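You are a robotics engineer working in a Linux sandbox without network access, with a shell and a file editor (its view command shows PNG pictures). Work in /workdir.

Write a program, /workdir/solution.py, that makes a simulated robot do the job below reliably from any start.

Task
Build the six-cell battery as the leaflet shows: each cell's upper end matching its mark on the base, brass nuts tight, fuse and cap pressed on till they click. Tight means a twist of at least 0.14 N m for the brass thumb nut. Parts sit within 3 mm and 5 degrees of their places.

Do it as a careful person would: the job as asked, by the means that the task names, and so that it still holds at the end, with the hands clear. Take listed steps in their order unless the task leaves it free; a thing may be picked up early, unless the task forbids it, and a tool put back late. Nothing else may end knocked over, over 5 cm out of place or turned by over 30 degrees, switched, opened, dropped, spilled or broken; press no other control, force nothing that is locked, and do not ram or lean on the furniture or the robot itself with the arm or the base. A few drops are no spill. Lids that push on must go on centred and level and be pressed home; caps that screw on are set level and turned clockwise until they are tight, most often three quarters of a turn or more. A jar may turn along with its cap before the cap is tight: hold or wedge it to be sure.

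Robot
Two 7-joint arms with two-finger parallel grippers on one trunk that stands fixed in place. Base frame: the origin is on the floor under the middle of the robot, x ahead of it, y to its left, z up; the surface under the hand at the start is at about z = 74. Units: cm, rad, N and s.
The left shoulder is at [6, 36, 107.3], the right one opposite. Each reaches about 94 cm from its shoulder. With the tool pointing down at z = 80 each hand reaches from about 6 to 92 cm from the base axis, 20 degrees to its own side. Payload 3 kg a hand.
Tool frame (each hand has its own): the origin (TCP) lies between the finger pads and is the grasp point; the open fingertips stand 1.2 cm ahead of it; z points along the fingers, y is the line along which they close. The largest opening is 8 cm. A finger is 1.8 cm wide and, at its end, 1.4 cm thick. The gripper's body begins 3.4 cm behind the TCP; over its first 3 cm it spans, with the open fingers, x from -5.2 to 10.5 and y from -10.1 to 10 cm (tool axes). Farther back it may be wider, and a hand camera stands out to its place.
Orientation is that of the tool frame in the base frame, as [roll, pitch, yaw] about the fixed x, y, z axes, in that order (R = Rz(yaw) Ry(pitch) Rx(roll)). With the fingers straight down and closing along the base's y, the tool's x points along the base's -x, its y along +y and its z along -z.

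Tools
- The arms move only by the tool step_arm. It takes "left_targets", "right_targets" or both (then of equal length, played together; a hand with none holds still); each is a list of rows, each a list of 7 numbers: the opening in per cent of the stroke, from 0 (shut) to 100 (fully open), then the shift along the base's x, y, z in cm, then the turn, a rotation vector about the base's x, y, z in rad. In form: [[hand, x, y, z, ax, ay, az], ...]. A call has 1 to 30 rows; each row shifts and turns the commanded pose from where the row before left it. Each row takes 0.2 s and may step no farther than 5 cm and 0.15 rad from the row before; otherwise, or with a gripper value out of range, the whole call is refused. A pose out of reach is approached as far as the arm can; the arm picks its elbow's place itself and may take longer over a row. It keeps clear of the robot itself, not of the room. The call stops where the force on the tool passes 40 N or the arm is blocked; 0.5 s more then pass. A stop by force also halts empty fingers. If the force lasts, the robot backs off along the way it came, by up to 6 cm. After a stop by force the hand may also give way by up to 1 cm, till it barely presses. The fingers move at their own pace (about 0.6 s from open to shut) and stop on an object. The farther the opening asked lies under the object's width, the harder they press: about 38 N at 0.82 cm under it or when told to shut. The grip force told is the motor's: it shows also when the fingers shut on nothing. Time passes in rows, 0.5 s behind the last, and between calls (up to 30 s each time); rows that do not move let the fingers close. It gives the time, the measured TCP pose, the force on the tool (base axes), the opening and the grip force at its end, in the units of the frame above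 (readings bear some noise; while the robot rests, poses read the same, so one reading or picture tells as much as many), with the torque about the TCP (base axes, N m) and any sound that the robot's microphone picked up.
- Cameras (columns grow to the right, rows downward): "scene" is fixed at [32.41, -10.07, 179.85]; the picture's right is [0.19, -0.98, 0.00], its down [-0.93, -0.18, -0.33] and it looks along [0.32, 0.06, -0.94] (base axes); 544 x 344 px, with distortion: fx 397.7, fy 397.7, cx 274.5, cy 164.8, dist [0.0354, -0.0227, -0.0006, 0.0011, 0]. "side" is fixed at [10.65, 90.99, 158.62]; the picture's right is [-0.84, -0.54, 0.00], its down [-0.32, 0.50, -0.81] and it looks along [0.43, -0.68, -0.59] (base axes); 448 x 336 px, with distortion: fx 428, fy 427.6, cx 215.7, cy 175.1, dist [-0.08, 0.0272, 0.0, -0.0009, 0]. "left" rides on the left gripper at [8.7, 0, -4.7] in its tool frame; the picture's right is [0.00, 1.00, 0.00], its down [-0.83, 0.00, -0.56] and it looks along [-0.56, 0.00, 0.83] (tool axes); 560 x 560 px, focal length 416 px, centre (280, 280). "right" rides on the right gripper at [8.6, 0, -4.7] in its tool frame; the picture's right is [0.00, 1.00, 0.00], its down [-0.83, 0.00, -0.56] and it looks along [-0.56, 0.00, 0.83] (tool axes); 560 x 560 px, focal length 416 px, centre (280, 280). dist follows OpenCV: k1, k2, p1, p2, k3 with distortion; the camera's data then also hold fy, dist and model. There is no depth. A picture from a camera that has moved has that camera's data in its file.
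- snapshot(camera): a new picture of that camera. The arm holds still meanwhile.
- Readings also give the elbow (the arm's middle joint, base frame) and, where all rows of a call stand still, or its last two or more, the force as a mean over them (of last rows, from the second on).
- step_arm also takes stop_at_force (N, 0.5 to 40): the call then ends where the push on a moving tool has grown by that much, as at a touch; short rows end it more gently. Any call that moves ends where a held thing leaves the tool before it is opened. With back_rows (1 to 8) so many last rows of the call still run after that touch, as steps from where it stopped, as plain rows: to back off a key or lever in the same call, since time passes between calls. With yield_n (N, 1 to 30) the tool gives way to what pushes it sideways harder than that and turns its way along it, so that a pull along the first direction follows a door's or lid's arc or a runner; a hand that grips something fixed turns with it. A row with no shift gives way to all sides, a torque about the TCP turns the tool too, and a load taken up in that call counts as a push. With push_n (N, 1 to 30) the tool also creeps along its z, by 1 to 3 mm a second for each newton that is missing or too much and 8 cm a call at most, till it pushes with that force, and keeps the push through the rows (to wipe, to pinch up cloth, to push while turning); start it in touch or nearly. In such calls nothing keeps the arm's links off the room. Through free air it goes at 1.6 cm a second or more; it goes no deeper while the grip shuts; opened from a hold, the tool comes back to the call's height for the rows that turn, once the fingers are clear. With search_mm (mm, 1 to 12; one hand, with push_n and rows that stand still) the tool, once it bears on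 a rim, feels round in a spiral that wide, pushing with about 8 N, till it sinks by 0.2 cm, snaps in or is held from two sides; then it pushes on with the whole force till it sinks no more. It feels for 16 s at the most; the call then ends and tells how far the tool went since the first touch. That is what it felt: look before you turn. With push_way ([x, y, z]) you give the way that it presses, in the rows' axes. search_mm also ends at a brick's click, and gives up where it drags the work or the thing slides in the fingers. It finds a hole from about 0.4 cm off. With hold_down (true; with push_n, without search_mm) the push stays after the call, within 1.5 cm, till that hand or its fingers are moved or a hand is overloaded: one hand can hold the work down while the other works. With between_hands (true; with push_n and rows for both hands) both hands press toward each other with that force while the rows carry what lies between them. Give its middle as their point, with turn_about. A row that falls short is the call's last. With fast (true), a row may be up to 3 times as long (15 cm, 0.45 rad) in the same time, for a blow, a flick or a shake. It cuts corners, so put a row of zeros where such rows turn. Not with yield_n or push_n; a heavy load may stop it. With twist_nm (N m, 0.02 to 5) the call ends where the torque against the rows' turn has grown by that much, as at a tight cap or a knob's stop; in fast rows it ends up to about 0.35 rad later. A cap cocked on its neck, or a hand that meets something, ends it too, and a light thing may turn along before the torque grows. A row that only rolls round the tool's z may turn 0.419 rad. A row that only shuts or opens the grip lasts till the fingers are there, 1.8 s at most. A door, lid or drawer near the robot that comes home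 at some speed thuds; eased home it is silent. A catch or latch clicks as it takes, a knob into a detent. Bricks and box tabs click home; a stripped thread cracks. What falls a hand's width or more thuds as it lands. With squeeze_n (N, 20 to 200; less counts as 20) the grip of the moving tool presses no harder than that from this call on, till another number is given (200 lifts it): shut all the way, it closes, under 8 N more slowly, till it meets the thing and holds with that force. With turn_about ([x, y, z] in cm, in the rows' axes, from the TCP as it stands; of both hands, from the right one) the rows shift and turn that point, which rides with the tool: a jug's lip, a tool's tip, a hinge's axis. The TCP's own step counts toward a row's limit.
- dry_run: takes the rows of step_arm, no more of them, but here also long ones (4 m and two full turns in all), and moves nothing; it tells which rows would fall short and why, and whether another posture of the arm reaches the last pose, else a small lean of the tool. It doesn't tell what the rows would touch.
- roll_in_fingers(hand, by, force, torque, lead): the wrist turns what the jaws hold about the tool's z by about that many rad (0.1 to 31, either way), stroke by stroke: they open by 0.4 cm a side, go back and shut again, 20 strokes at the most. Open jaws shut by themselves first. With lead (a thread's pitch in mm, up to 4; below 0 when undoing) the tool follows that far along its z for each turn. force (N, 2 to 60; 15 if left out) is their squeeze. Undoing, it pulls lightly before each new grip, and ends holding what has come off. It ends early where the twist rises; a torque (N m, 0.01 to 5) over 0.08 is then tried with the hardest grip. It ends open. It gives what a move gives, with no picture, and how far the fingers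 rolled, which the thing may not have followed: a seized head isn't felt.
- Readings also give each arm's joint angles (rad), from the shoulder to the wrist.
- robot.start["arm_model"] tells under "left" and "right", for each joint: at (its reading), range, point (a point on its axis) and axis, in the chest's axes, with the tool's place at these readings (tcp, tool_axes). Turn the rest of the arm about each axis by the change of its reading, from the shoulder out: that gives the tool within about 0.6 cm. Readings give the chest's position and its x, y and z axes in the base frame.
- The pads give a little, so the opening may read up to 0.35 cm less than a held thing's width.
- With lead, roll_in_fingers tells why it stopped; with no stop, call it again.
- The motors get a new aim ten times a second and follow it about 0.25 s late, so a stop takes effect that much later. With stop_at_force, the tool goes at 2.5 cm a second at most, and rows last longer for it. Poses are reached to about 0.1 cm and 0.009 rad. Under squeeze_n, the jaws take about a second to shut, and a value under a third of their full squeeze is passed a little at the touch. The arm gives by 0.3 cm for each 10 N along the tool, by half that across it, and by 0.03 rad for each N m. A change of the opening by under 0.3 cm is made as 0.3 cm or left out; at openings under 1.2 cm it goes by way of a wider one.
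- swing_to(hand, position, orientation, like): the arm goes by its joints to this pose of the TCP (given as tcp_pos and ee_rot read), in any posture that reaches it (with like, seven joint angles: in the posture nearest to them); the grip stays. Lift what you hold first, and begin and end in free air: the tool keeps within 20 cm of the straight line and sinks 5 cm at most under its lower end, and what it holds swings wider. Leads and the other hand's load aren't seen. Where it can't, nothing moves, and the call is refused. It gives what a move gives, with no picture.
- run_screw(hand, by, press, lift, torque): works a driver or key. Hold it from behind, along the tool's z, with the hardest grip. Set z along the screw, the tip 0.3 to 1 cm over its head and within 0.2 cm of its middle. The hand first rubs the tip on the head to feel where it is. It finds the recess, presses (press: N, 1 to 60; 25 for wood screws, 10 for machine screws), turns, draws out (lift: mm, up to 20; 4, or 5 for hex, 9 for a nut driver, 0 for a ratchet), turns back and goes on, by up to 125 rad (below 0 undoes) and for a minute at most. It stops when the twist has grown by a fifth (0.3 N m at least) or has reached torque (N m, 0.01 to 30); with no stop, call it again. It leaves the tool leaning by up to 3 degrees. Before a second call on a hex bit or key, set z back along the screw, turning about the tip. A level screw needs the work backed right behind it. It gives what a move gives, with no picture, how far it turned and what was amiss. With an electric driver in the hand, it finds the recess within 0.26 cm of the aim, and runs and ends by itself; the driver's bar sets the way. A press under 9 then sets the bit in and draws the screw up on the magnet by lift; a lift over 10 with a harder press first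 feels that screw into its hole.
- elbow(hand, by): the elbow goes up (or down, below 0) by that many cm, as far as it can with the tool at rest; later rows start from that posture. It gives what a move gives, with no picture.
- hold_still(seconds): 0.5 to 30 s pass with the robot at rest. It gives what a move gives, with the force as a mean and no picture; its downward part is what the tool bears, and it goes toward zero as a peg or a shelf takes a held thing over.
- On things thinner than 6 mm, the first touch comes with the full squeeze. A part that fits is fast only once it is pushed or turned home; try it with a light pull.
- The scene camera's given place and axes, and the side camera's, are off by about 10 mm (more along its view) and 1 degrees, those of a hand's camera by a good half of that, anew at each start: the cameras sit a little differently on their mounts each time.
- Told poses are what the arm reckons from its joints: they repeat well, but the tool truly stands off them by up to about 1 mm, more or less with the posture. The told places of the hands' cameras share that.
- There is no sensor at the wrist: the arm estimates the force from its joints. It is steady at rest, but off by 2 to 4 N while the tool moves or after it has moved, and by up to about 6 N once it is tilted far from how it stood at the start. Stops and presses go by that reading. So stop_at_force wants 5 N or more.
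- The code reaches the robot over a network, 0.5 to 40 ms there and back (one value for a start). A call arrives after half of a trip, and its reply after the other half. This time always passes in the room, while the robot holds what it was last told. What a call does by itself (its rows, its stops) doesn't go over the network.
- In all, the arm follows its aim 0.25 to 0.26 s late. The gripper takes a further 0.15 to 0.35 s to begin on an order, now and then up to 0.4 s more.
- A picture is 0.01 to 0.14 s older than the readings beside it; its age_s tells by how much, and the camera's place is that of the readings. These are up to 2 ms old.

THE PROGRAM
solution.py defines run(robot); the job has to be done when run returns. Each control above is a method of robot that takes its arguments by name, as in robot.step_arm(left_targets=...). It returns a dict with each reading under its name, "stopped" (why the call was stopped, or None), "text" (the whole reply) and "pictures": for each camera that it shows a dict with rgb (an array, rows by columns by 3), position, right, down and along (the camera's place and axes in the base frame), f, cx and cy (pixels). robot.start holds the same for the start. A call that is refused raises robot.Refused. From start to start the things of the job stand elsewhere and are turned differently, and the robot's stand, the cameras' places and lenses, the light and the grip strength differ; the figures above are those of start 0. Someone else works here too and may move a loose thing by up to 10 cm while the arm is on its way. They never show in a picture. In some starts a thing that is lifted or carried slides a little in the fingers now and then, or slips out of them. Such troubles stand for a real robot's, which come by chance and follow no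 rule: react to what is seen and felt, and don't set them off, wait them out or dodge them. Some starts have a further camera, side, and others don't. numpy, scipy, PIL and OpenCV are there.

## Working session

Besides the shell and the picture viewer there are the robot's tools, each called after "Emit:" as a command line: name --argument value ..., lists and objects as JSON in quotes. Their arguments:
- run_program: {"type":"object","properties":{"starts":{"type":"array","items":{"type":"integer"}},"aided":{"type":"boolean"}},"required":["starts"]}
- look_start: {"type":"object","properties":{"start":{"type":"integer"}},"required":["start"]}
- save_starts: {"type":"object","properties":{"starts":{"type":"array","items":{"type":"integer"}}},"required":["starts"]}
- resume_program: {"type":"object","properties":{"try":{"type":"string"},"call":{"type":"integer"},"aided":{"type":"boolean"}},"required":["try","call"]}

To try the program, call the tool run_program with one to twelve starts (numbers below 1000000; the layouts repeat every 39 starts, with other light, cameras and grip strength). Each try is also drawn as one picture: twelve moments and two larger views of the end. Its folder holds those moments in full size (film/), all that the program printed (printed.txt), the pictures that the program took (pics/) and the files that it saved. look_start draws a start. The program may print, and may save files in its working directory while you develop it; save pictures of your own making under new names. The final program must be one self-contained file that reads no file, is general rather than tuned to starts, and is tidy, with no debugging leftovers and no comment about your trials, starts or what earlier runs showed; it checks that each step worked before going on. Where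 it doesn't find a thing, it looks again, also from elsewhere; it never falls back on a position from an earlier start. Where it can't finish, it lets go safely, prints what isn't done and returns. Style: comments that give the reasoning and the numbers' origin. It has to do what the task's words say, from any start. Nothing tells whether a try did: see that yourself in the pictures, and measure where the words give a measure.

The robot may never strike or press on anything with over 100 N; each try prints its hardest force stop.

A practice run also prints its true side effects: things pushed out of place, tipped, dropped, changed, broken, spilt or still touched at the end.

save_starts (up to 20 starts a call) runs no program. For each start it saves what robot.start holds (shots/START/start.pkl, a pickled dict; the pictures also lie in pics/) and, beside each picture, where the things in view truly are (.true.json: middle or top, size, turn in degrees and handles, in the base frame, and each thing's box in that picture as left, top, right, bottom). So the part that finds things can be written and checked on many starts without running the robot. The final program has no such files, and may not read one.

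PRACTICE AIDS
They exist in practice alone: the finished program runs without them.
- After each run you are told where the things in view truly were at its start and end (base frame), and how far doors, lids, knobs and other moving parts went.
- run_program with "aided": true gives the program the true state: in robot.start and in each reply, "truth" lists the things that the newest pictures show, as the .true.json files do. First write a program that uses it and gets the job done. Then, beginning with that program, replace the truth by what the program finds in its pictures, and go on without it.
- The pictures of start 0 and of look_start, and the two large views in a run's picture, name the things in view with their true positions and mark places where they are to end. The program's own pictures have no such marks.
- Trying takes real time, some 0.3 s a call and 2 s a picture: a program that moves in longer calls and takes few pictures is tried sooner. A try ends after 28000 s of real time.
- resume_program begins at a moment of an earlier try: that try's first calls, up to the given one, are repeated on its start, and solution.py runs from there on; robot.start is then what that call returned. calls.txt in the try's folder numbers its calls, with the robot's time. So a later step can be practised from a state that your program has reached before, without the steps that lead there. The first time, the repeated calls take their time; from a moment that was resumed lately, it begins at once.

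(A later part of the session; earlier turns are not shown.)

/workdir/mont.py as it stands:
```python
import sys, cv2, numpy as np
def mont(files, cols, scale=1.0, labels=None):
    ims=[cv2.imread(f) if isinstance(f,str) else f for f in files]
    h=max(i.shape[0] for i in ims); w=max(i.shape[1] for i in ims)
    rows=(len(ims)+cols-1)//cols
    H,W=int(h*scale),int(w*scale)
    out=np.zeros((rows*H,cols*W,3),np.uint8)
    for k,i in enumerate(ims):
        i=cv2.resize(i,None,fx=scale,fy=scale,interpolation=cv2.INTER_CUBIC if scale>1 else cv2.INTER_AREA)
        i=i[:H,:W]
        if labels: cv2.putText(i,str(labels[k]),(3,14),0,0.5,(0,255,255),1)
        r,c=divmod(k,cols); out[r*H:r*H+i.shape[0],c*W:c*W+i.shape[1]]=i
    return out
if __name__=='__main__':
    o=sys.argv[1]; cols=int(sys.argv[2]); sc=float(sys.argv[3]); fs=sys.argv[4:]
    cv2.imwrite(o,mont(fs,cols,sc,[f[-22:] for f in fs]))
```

View /workdir/tmp/c.png

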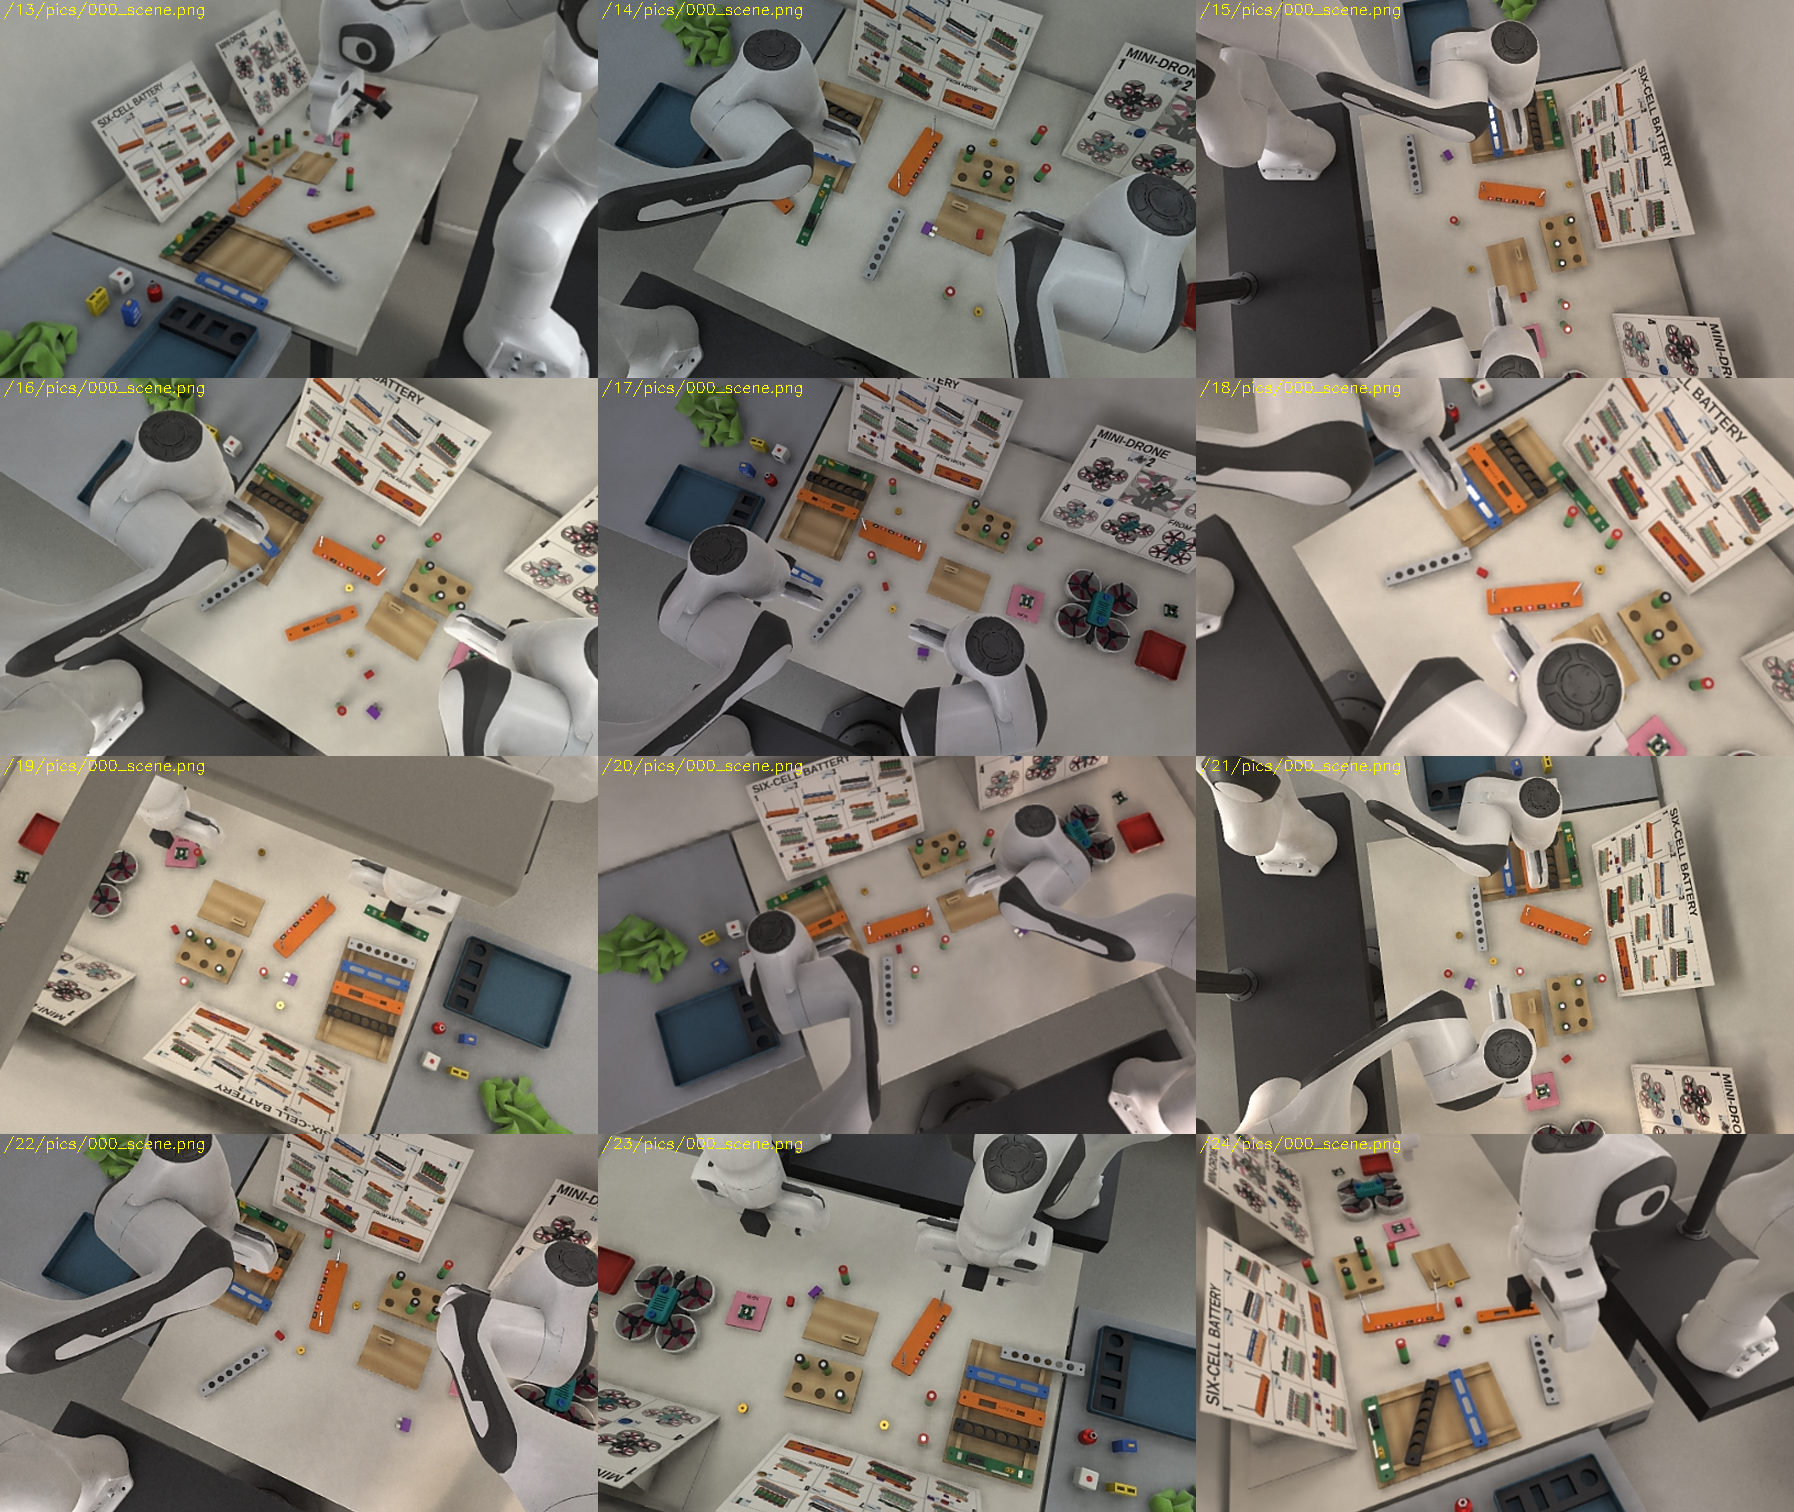

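View /workdir/tmp/d.png

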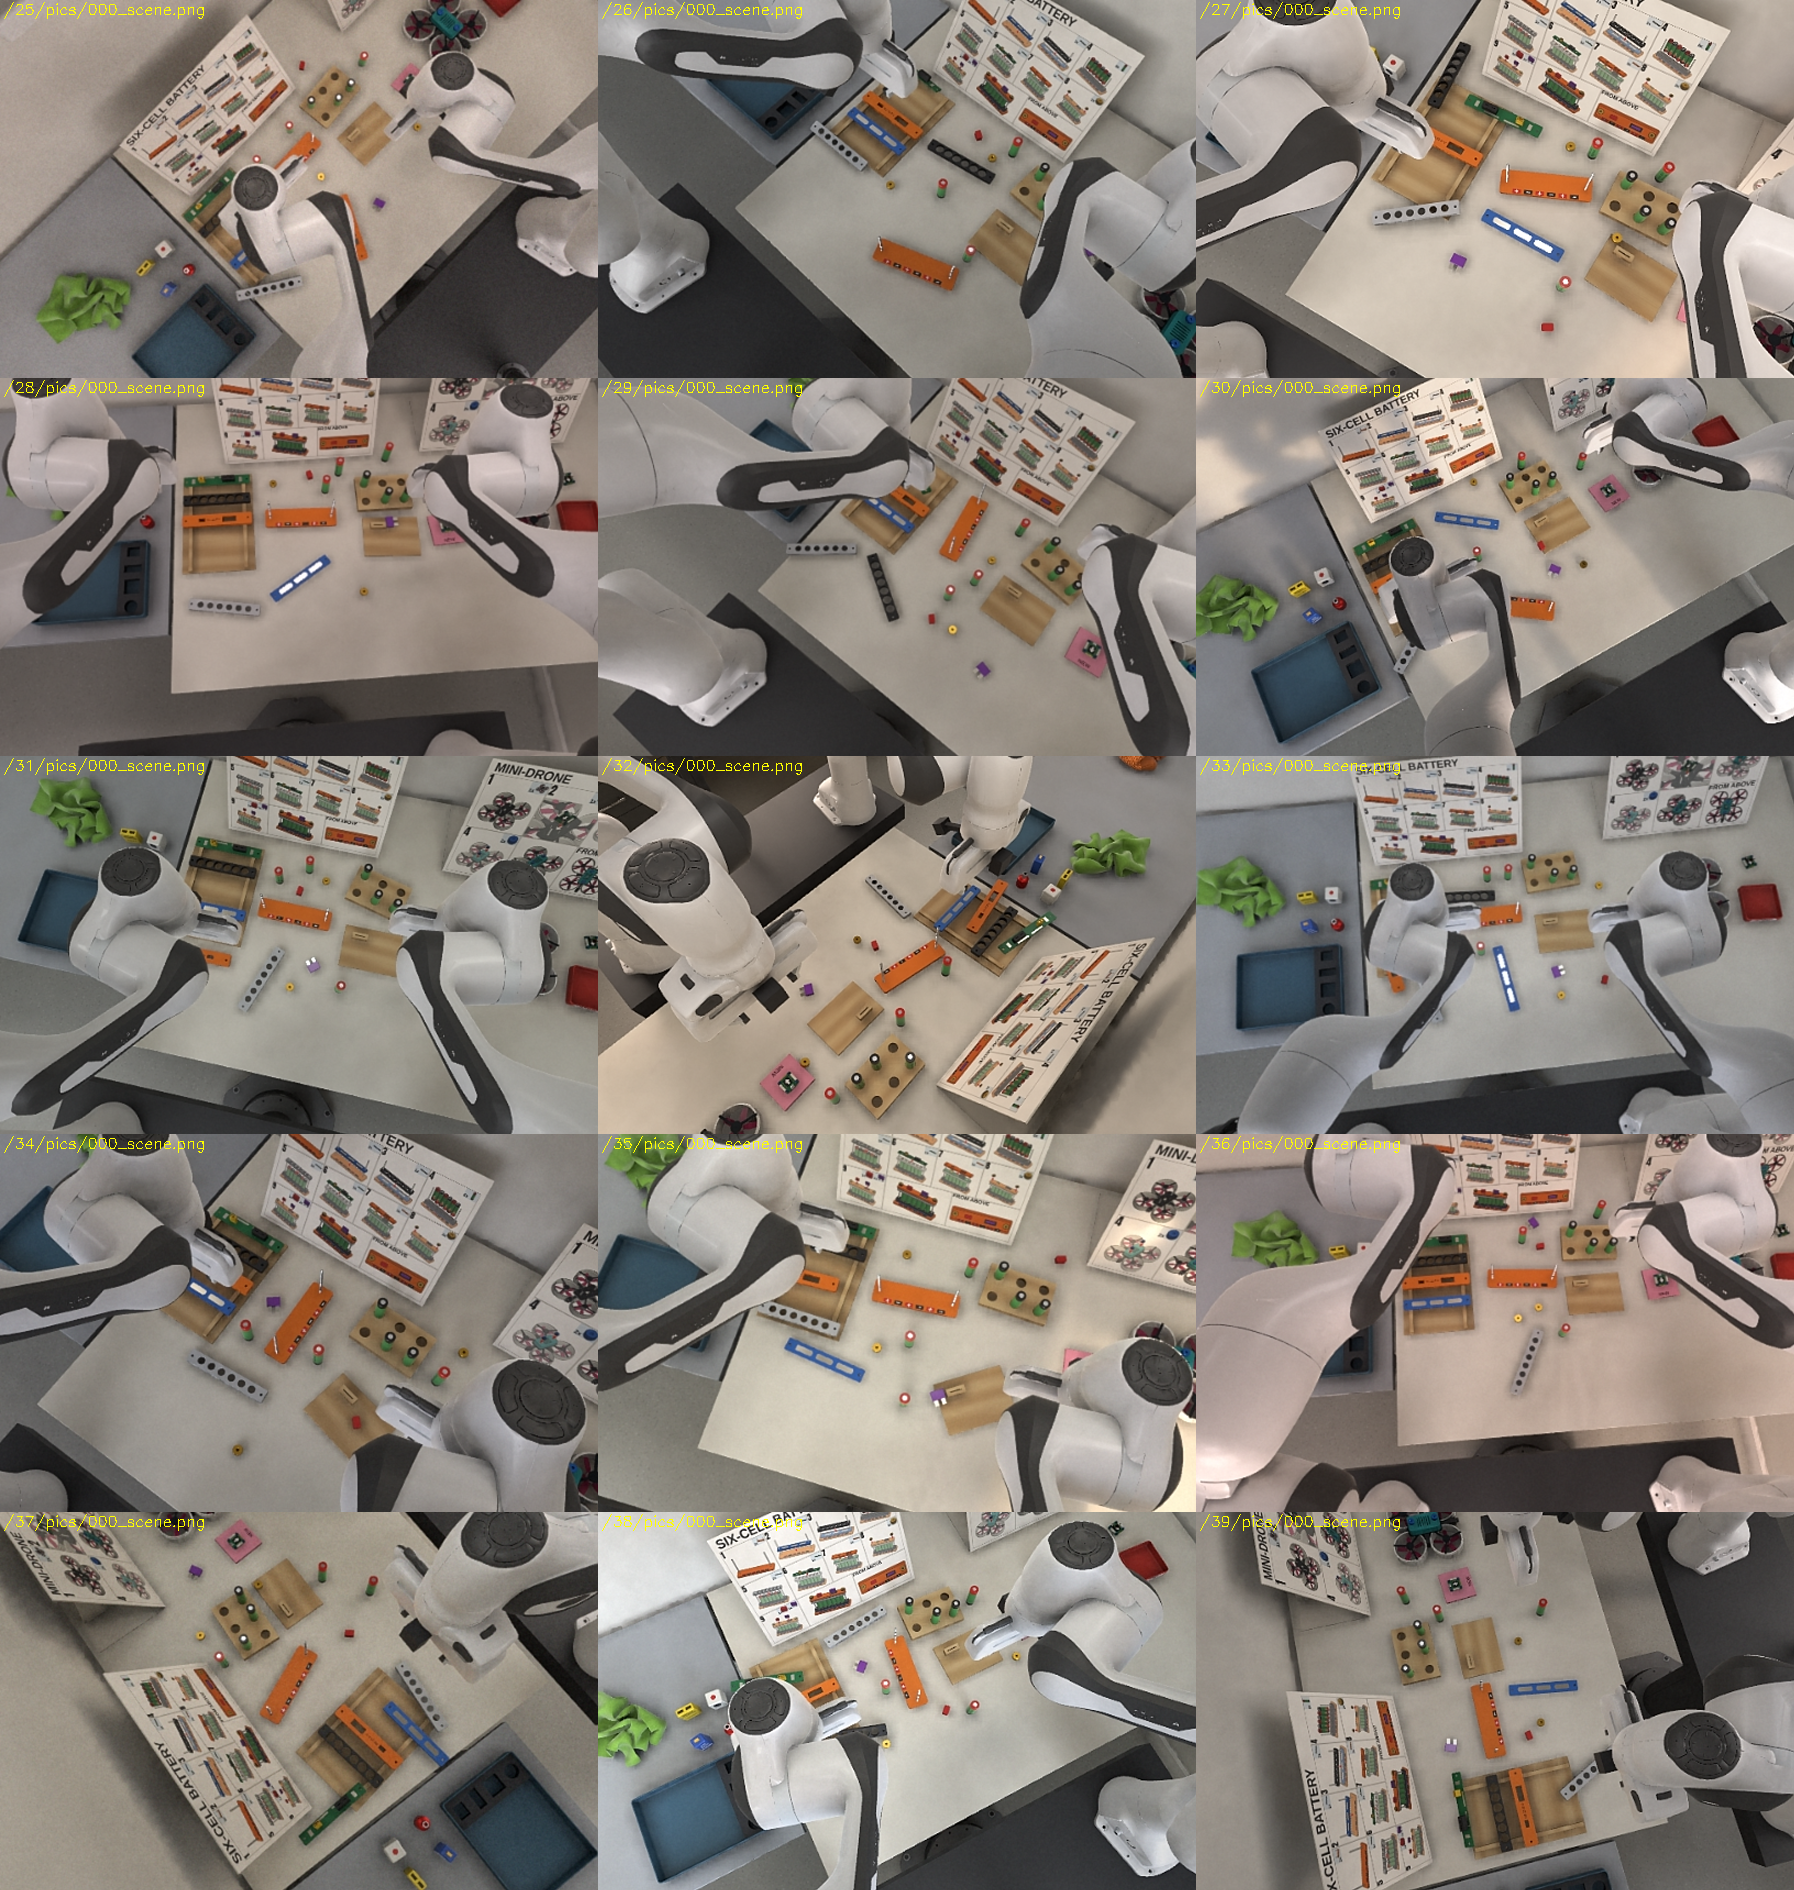

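```bash
cd /workdir; cat > lib0.py <<'E'
import numpy as np, cv2, time, pickle
from scipy.spatial.transform import Rotation as Rot
def rpy(r): return Rot.from_euler('xyz', r).as_matrix()
def rv(v): return Rot.from_rotvec(v).as_matrix()
DOWN=np.diag([-1.,1,-1])
def tool(yaw=0,pitch=0,roll=0):
    return rv([0,0,np.radians(yaw)])@rv([0,-np.radians(pitch),0])@rv([np.radians(roll),0,0])@DOWN
class Bot:
    def __init__(s,robot):
        s.r=robot; s.last=robot.start; s.open={'left':100,'right':100}; s.n=0; s.pics=[]
    def pose(s,h): return np.array(s.last[h+'_tcp_pos']), rpy(s.last[h+'_ee_rot'])
    def go(s,h,p,R,**kw):
        p0,R0=s.pose(h); d=np.array(p)-p0; w=Rot.from_matrix(R@R0.T).as_rotvec()
        n=int(max(np.linalg.norm(d)/4.5,np.linalg.norm(w)/0.14))+1
        rows=[[s.open[h],*(d/n),*(w/n)] for _ in range(n)]
        rows=[[float(x) for x in r] for r in rows]
        while rows:
            t=time.time()
            s.last=s.r.step_arm(**{h+'_targets':rows[:30]},**kw); rows=rows[30:]
            print('go',h,np.round(p,2),s.last[h+'_tcp_pos'],s.last['stopped'],list(s.last['pictures'].keys()),round(time.time()-t,2),s.last['time_s'],s.last[h+'_joint angles'])
    def cam_to(s,h,c,R):
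        s.go(h,np.array(c)-R@np.array([8.7,0,-4.7]),R)
    def snap(s,c,name):
        t=time.time()
        r=s.r.snapshot(camera=c); p=r['pictures'][c]
        cv2.imwrite(f'{name}.png',p['rgb'][:,:,::-1])
        s.pics.append((name,c,p,{k:v for k,v in s.last.items() if k!='pictures'}))
        print('snap',name,round(time.time()-t,2),r.get('time_s'))
        return r
E
cat lib0.py > solution.py; cat >> solution.py <<'E'
def run(robot):
    b=Bot(robot)
    print([m for m in dir(robot) if not m.startswith('__')])
    b.go('right',[50,-40,105],tool())
    print(b.last['text']); print(b.last.keys())
    for i,y in enumerate([20,9,-2]):
        b.cam_to('left',[72,y,103],tool(0,25)); r=b.snap('left',f'leaf{i}')
    print(r['text']); print(r.keys())
    for i,y in enumerate([-5,4,13,22]):
        b.cam_to('left',[81,y,104],tool(0,25)); b.snap('left',f'leafn{i}')
    for i,y in enumerate([22,13,4,-5]):
        b.cam_to('left',[77,y,93],tool(0,25)); b.snap('left',f'leafl{i}')
    print(robot.dry_run(left_targets=[[100,50,0,0,0,0,0],[100,0,0,0,0,0,3]]))
    pickle.dump(b.pics,open('pics.pkl','wb'))
E
```

```text
(no output)
```

Emit:
run_program --starts '[36]' --aided true

```text
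start 36: the program ran to its end; ended at 17 s after 24 calls; force stops 0; side effects: none; picture: runs/003_start36/film.png
truly, at the start (base frame, cm): battery base middle [62.4, -1.3, 79.4], turned -95.0 degrees; link strip middle [57.1, 22.3, 75.7], turned -90.0 degrees; black cell holder middle [69.1, 22.4, 76.0], turned -90.0 degrees; grey cell holder middle [39.3, -0.4, 74.6], turned 153.0 degrees; contact board middle [75.1, 22.4, 76.4], turned -90.0 degrees; battery cover middle [63.1, 22.4, 75.9], turned -90.0 degrees; lithium cell middle [46.2, -10.5, 77.5], turned 89.0 degrees; lithium cell middle [68.6, -20.6, 78.1], turned -93.0 degrees; lithium cell middle [79.9, -24.5, 77.5], turned -46.0 degrees; lithium cell middle [74.1, -15.7, 78.1], turned -93.0 degrees; lithium cell middle [73.9, -2.3, 77.5], turned -17.0 degrees; lithium cell middle [68.4, -25.8, 78.1], turned -93.0 degrees; brass thumb nut middle [53.7, -4.9, 74.6], turned 130.0 degrees; brass thumb nut middle [51.0, 0.9, 74.6], turned -24.0 degrees; purple fuse middle [78.8, -5.7, 74.4], turned 29.0 degrees; red socket cap middle [71.4, -7.3, 74.8], turned 94.0 degrees
truly, at the end (base frame, cm): battery base middle [62.4, -1.3, 79.4], turned -95.0 degrees; link strip middle [57.1, 22.3, 75.7], turned -90.0 degrees; black cell holder middle [69.1, 22.4, 76.0], turned -90.0 degrees; grey cell holder middle [39.3, -0.4, 74.6], turned 153.0 degrees; contact board middle [75.1, 22.4, 76.4], turned -90.0 degrees; battery cover middle [63.1, 22.4, 75.9], turned -90.0 degrees; lithium cell middle [46.2, -10.5, 77.5], turned 89.0 degrees; lithium cell middle [68.6, -20.6, 78.1], turned -93.0 degrees; lithium cell middle [79.9, -24.5, 77.5], turned -46.0 degrees; lithium cell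 middle [74.1, -15.7, 78.1], turned -93.0 degrees; lithium cell middle [73.9, -2.3, 77.5], turned -17.0 degrees; lithium cell middle [68.4, -25.8, 78.1], turned -93.0 degrees; brass thumb nut middle [53.7, -4.9, 74.6], turned 130.0 degrees; brass thumb nut middle [51.0, 0.9, 74.6], turned -24.0 degrees; purple fuse middle [78.8, -5.7, 74.4], turned 29.0 degrees; red socket cap middle [71.4, -7.3, 74.8], turned 94.0 degrees
t hand would fall short: row 1, 2 (row 1: the arm is stretched; short by 50.0 cm and 0.0 rad; no clear posture reaches the last pose from here)', 'left hand would fall short': 'row 1, 2 (row 1: the arm is stretched; short by 50.0 cm and 0.0 rad; no clear posture reaches the last pose from here)', 'truth': [{'name': 'battery base', 'centre': [62.4, -1.3, 79.4], 'size': [19.2, 5.2, 10.8], 'yaw': -95.0, 'tilt': 0, 'foot_top_z': [74.0, 84.8]}, {'name': 'link strip', 'centre': [57.1, 22.3, 75.7], 'size': [18.0, 2.8, 0.6], 'yaw': -90.0, 'tilt': 0, 'foot_top_z': [75.4, 76.0]}, {'name': 'black cell holder', 'centre': [69.1, 22.4, 76.0], 'size': [18.0, 2.8, 1.2], 'yaw': -90.0, 'tilt': 0, 'foot_top_z': [75.4, 76.6]}, {'name': 'grey cell holder', 'centre': [39.3, -0.4, 74.6], 'size': [18.0, 2.8, 1.2], 'yaw': 153.0, 'tilt': 0, 'foot_top_z': [74.0, 75.2]}, {'name': 'contact board', 'centre': [75.1, 22.4, 76.4], 'size': [18.0, 2.8, 2.0], 'yaw': -90.0, 'tilt': 0, 'foot_top_z': [75.4, 77.4]}, {'name': 'battery cover', 'centre': [63.1, 22.4, 75.9], 'size': [18.4, 3.2, 1.0], 'yaw': -90.0, 'tilt': 0, 'foot_top_z': [75.4, 76.4]}, {'name': 'lithium cell', 'centre': [46.2, -10.5, 77.5], 'size': [2.1, 2.1, 7.0], 'yaw': 89.0, 'tilt': 0, 'foot_top_z': [74.0, 81.0]}, {'name': 'lithium cell', 'centre': [68.6, -20.6, 78.1], 'size': [2.1, 2.1, 7.0], 'yaw': -93.0, 'tilt': 180, 'foot_top_z':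 [74.6, 81.6]}, {'name': 'lithium cell', 'centre': [79.9, -24.5, 77.5], 'size': [2.1, 2.1, 7.0], 'yaw': -46.0, 'tilt': 0, 'foot_top_z': [74.0, 81.0]}, {'name': 'lithium cell', 'centre': [74.1, -15.7, 78.1], 'size': [2.1, 2.1, 7.0], 'yaw': -93.0, 'tilt': 180, 'foot_top_z': [74.6, 81.6]}, {'name': 'lithium cell', 'centre': [73.9, -2.3, 77.5], 'size': [2.1, 2.1, 7.0], 'yaw': -17.0, 'tilt': 0, 'foot_top_z': [74.0, 81.0]}, {'name': 'lithium cell', 'centre': [68.4, -25.8, 78.1], 'size': [2.1, 2.1, 7.0], 'yaw': -93.0, 'tilt': 180, 'foot_top_z': [74.6, 81.6]}, {'name': 'brass thumb nut', 'centre': [53.7, -4.9, 74.6], 'size': [2.0, 2.0, 1.2], 'yaw': 130.0, 'tilt': 0, 'foot_top_z': [74.0, 75.2]}, {'name': 'brass thumb nut', 'centre': [51.0, 0.9, 74.6], 'size': [2.0, 2.0, 1.2], 'yaw': -24.0, 'tilt': 0, 'foot_top_z': [74.0, 75.2]}, {'name': 'purple fuse', 'centre': [78.8, -5.7, 74.4], 'size': [2.9, 0.9, 3.2], 'yaw': 29.0, 'tilt': 90, 'foot_top_z': [74.0, 74.9]}, {'name': 'red socket cap', 'centre': [71.4, -7.3, 74.8], 'size': [2.2, 1.4, 1.6], 'yaw': 94.0, 'tilt': 0, 'foot_top_z': [74.0, 75.6]}], 'pictures': {}}
```

```bash
cd /workdir; ls -R runs/003_start36 | head -80; head -c 6000 runs/003_start36/printed.txt; cat runs/003_start36/calls.txt
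```

```text
runs/003_start36:
calls.txt
film
film.png
leaf0.png
leaf1.png
leaf2.png
leafl0.png
leafl1.png
leafl2.png
leafl3.png
leafn0.png
leafn1.png
leafn2.png
leafn3.png
pics
pics.pkl
printed.txt
solution.py

runs/003_start36/film:
00_0s.png
01_0s.png
02_6s.png
03_6s.png
04_6s.png
05_12s.png
06_12s.png
07_17s.png
08_17s.png
09_17s.png
10_17s.png
11_17s.png

runs/003_start36/pics:
000_left.json
000_left.png
000_right.json
000_right.png
000_scene.json
000_scene.png
000_side.json
000_side.png
003_left.json
003_left.png
005_left.json
005_left.png
008_left.json
008_left.png
010_left.json
010_left.png
012_left.json
012_left.png
014_left.json
014_left.png
016_left.json
016_left.png
019_left.json
019_left.png
021_left.json
021_left.png
023_left.json
023_left.png
026_left.json
026_left.png
['Refused', '_answer', '_n', 'start']
go right [ 50 -40 105] [49.97, -40.0, 105.0] None [] 0.32 1.4 [-0.012, -0.297, -0.077, 2.45, -0.023, 0.984, -0.075]
time_s: 1.4
left_tcp_pos: [65.57, 22.21, 112.55]
left_ee_rot: [-3.14, 0.0, -3.142]
left_ft_force: [1.1, -0.3, 0.3]
left_wrist_torque: [-0.02, 0.14, -0.03]
left_width: 7.99
left_gripper_force: 0.0
left_joint angles: [0.133, 0.162, 0.103, 1.719, -0.017, 1.258, 0.239]
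left_elbow: [19.0, 33.4, 137.19]
right_tcp_pos: [49.97, -40.0, 105.0]
right_ee_rot: [3.138, 0.003, -3.14]
right_ft_force: [1.8, -0.5, -0.7]
right_wrist_torque: [0.18, 0.23, -0.03]
right_width: 7.99
right_gripper_force: 0.1
right_joint angles: [-0.012, -0.297, -0.077, 2.45, -0.023, 0.984, -0.075]
right_elbow: [4.59, -36.61, 139.89]
right joints allow a turn about the tool's z of: [2.269, -4.363]
chest position: [0.02, 0.01, 107.32]
chest axes: [[1.0, -0.0001, -0.0002], [0.0001, 1.0, -0.0002], [0.0002, 0.0002, 1.0]]
dict_keys(['stopped', 'text', 'time_s', 'left_tcp_pos', 'left_ee_rot', 'left_ft_force', 'left_wrist_torque', 'left_width', 'left_gripper_force', 'left_joint angles', 'left_elbow', 'right_tcp_pos', 'right_ee_rot', 'right_ft_force', 'right_wrist_torque', 'right_width', 'right_gripper_force', 'right_joint angles', 'right_elbow', "right joints allow a turn about the tool's z of", 'chest position', 'chest axes', 'truth', 'pictures'])
go left [ 81.87  20.   102.42] [81.82, 19.98, 102.47] None [] 0.38 3.0 [0.185, 0.553, 0.04, 1.543, -0.194, 0.628, 0.351]
snap leaf0 0.46 None
go left [ 81.87   9.   102.42] [81.94, 9.09, 102.43] None [] 0.3 4.2 [0.344, 0.672, 0.024, 1.339, -0.246, 0.737, 0.508]
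snap leaf1 0.36 None
go left [ 81.87  -2.   102.42] [81.82, -2.13, 102.39] None [] 0.32 5.5 [0.492, 0.888, 0.012, 0.963, -0.269, 0.915, 0.621]
snap leaf2 0.45 None
taken
dict_keys(['stopped', 'text', 'taken', 'truth', 'pictures'])
go left [ 90.87  -5.   103.42] [83.98, -2.7, 102.66] None [] 0.27 6.6 [0.494, 1.187, 0.019, 0.426, -0.241, 1.148, 0.553]
snap leafn0 0.31 None
go left [ 90.87   4.   103.42] [84.08, -2.54, 102.62] None [] 0.23 7.3 [0.492, 1.185, 0.019, 0.428, -0.241, 1.145, 0.552]
snap leafn1 0.32 None
go left [ 90.87  13.   103.42] [89.82, 11.09, 103.22] None [] 0.48 9.1 [0.302, 1.166, 0.038, 0.456, -0.18, 1.11, 0.354]
snap leafn2 0.34 None
go left [ 90.87  22.   103.42] [90.9, 21.96, 103.51] None [] 0.28 10.4 [0.183, 0.922, -0.017, 0.892, -0.072, 0.899, 0.204]
snap leafn3 0.32 None
go left [86.87 22.   92.42] [86.86, 22.07, 92.45] None [] 0.27 11.6 [0.208, 0.84, -0.042, 1.328, -0.098, 0.545, 0.267]
snap leafl0 0.42 None
go left [86.87 13.   92.42] [86.84, 13.08, 92.35] None [] 0.4 13.5 [0.337, 0.929, -0.07, 1.164, -0.127, 0.637, 0.387]
snap leafl1 0.33 None
go left [86.87  4.   92.42] [86.9, 4.07, 92.39] None [] 0.29 14.7 [0.438, 1.112, -0.08, 0.824, -0.133, 0.81, 0.487]
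snap leafl2 0.32 None
go left [86.87 -5.   92.42] [86.68, 0.93, 92.3] None [] 0.44 16.7 [0.463, 1.326, -0.087, 0.436, -0.12, 0.991, 0.51]
snap leafl3 0.42 None
{'stopped': None, 'text': 'left hand would fall short: row 1, 2 (row 1: the arm is stretched; short by 50.0 cm and 0.0 rad; no clear posture reaches the last pose from here)', 'left hand would fall short': 'row 1, 2 (row 1: the arm is stretched; short by 50.0 cm and 0.0 rad; no clear posture reaches the last pose from here)', 'truth': [{'name': 'battery base', 'centre': [62.4, -1.3, 79.4], 'size': [19.2, 5.2, 10.8], 'yaw': -95.0, 'tilt': 0, 'foot_top_z': [74.0, 84.8]}, {'name': 'link strip', 'centre': [57.1, 22.3, 75.7], 'size': [18.0, 2.8, 0.6], 'yaw': -90.0, 'tilt': 0, 'foot_top_z': [75.4, 76.0]}, {'name': 'black cell holder', 'centre': [69.1, 22.4, 76.0], 'size': [18.0, 2.8, 1.2], 'yaw': -90.0, 'tilt': 0, 'foot_top_z': [75.4, 76.6]}, {'name': 'grey cell holder', 'centre': [39.3, -0.4, 74.6], 'size': [18.0, 2.8, 1.2], 'yaw': 153.0, 'tilt': 0, 'foot_top_z': [74.0, 75.2]}, {'name': 'contact board', 'centre': [75.1, 22.4, 76.4], 'size': [18.0, 2.8, 2.0], 'yaw': -90.0, 'tilt': 0, 'foot_top_z': [75.4, 77.4]}, {'name': 'battery cover', 'centre': [63.1, 22.4, 75.9], 'size': [18.4, 3.2, 1.0], 'yaw': -90.0, 'tilt': 0, 'foot_top_z': [75.4, 76.4]}, {'name': 'lithium cell', 'centre': [46.2, -10.5, 77.5], 'size': [2.1, 2.1, 7.0], 'yaw': 89.0, 'tilt': 0, 'foot_top_z': [74.0, 81.0]}, {'name': 'lithium cell', 'centre': [68.6, -20.6, 78.1], 'size': [2.1, 2.1, 7.0], 'yaw': -93.0, 'tilt': 180, 'foot_top_z': [74.6, 81.6]}, {'name': 'lithium cell', 'centre': [79.9, -24.5, 77.5], 'size': [2.1, 2.1, 7.0], 'yaw': -46.0, 'tilt': 0, 'foot_top_z': [74.0, 81.0]}, {'name': 'lithium cell', 'centre': [74.1, -15.7, 78.1], 'size': [2.1, 2.1, 7.0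], 'yaw': -93.0, 'tilt': 180, 'foot_top_z': [74.6, 81.6]}, {'name': 'lithium cell', 'centre': [73.9, -2.3, 77.5], 'size': [2.1, 2.1, 7.0], 'yaw': -17.0, 'tilt': 0, 'foot_top_z': [74.0, 81.0]}, {'name': 'lithium cell', 'centre': [68.4, -25.8, 78.1], 'size': [2.1, 2.1, 7.0], 'yaw': -93.0, 'tilt': 180, 'foot_top_z': [74.6, 81.6]}, {'name': 'brass thumb nut', 'centre': [53.7, -4.9, 74.6], 'size': [2.0, 2.0, 1.2], 'yaw': 130.0, 'tilt': 0, 'foot_top_z': [74.0, 75.2]}, {'name': 'brass thumb nut', 'centre': [51.0, 0.9, 74.6], 'size': [2.0, 2.0, 1.2], 'yaw': -24.0, 'tilt': 0, 'foot_top_z': [74.0, 75.2]}, {'name': 'purple fuse', 'centre': [78.8, -5.7, 74.4], 'size': [2.9, 0.9, 3.2], 'yaw': 29.0, 'tilt': 90, 'foot_top_z': [74.0, 74.9]}, {'name': 'red socket cap', 'centre': [71.4, -7.3, 74.8], 'size': [2.2, 1.4, 1.6], 'yaw': 94.0, 'tilt': 0, 'foot_top_z': [74.0, 75.6]}], 'pictures': {}}
1 1.4 s step_arm
2 3.0 s step_arm
3 3.1 s snapshot
4 4.2 s step_arm
5 4.2 s snapshot
6 5.5 s step_arm
7 5.6 s snapshot
8 6.6 s step_arm
9 6.6 s snapshot
10 7.3 s step_arm
11 7.4 s snapshot
12 9.1 s step_arm
13 9.1 s snapshot
14 10.4 s step_arm
15 10.4 s snapshot
16 11.6 s step_arm
17 11.6 s snapshot
18 13.5 s step_arm
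19 13.6 s snapshot
20 14.7 s step_arm
21 14.8 s snapshot
22 16.7 s step_arm
23 16.7 s snapshot
24 16.8 s dry_run
```

```bash
cd /workdir; python3 - <<'E'
import cv2
from mont import mont
d='runs/003_start36/'
f=lambda n: cv2.imread(d+n+'.png')[::-1,::-1].copy()
cv2.imwrite('tmp/a.png',mont([f(n) for n in ['leaf0','leaf1','leaf2','leafn3','leafn2','leafn0']],3,1.2))
cv2.imwrite('tmp/b.png',mont([f(n) for n in ['leafl0','leafl1','leafl2','leafl3']],2,1.6))
E
```

```text
(no output)
```

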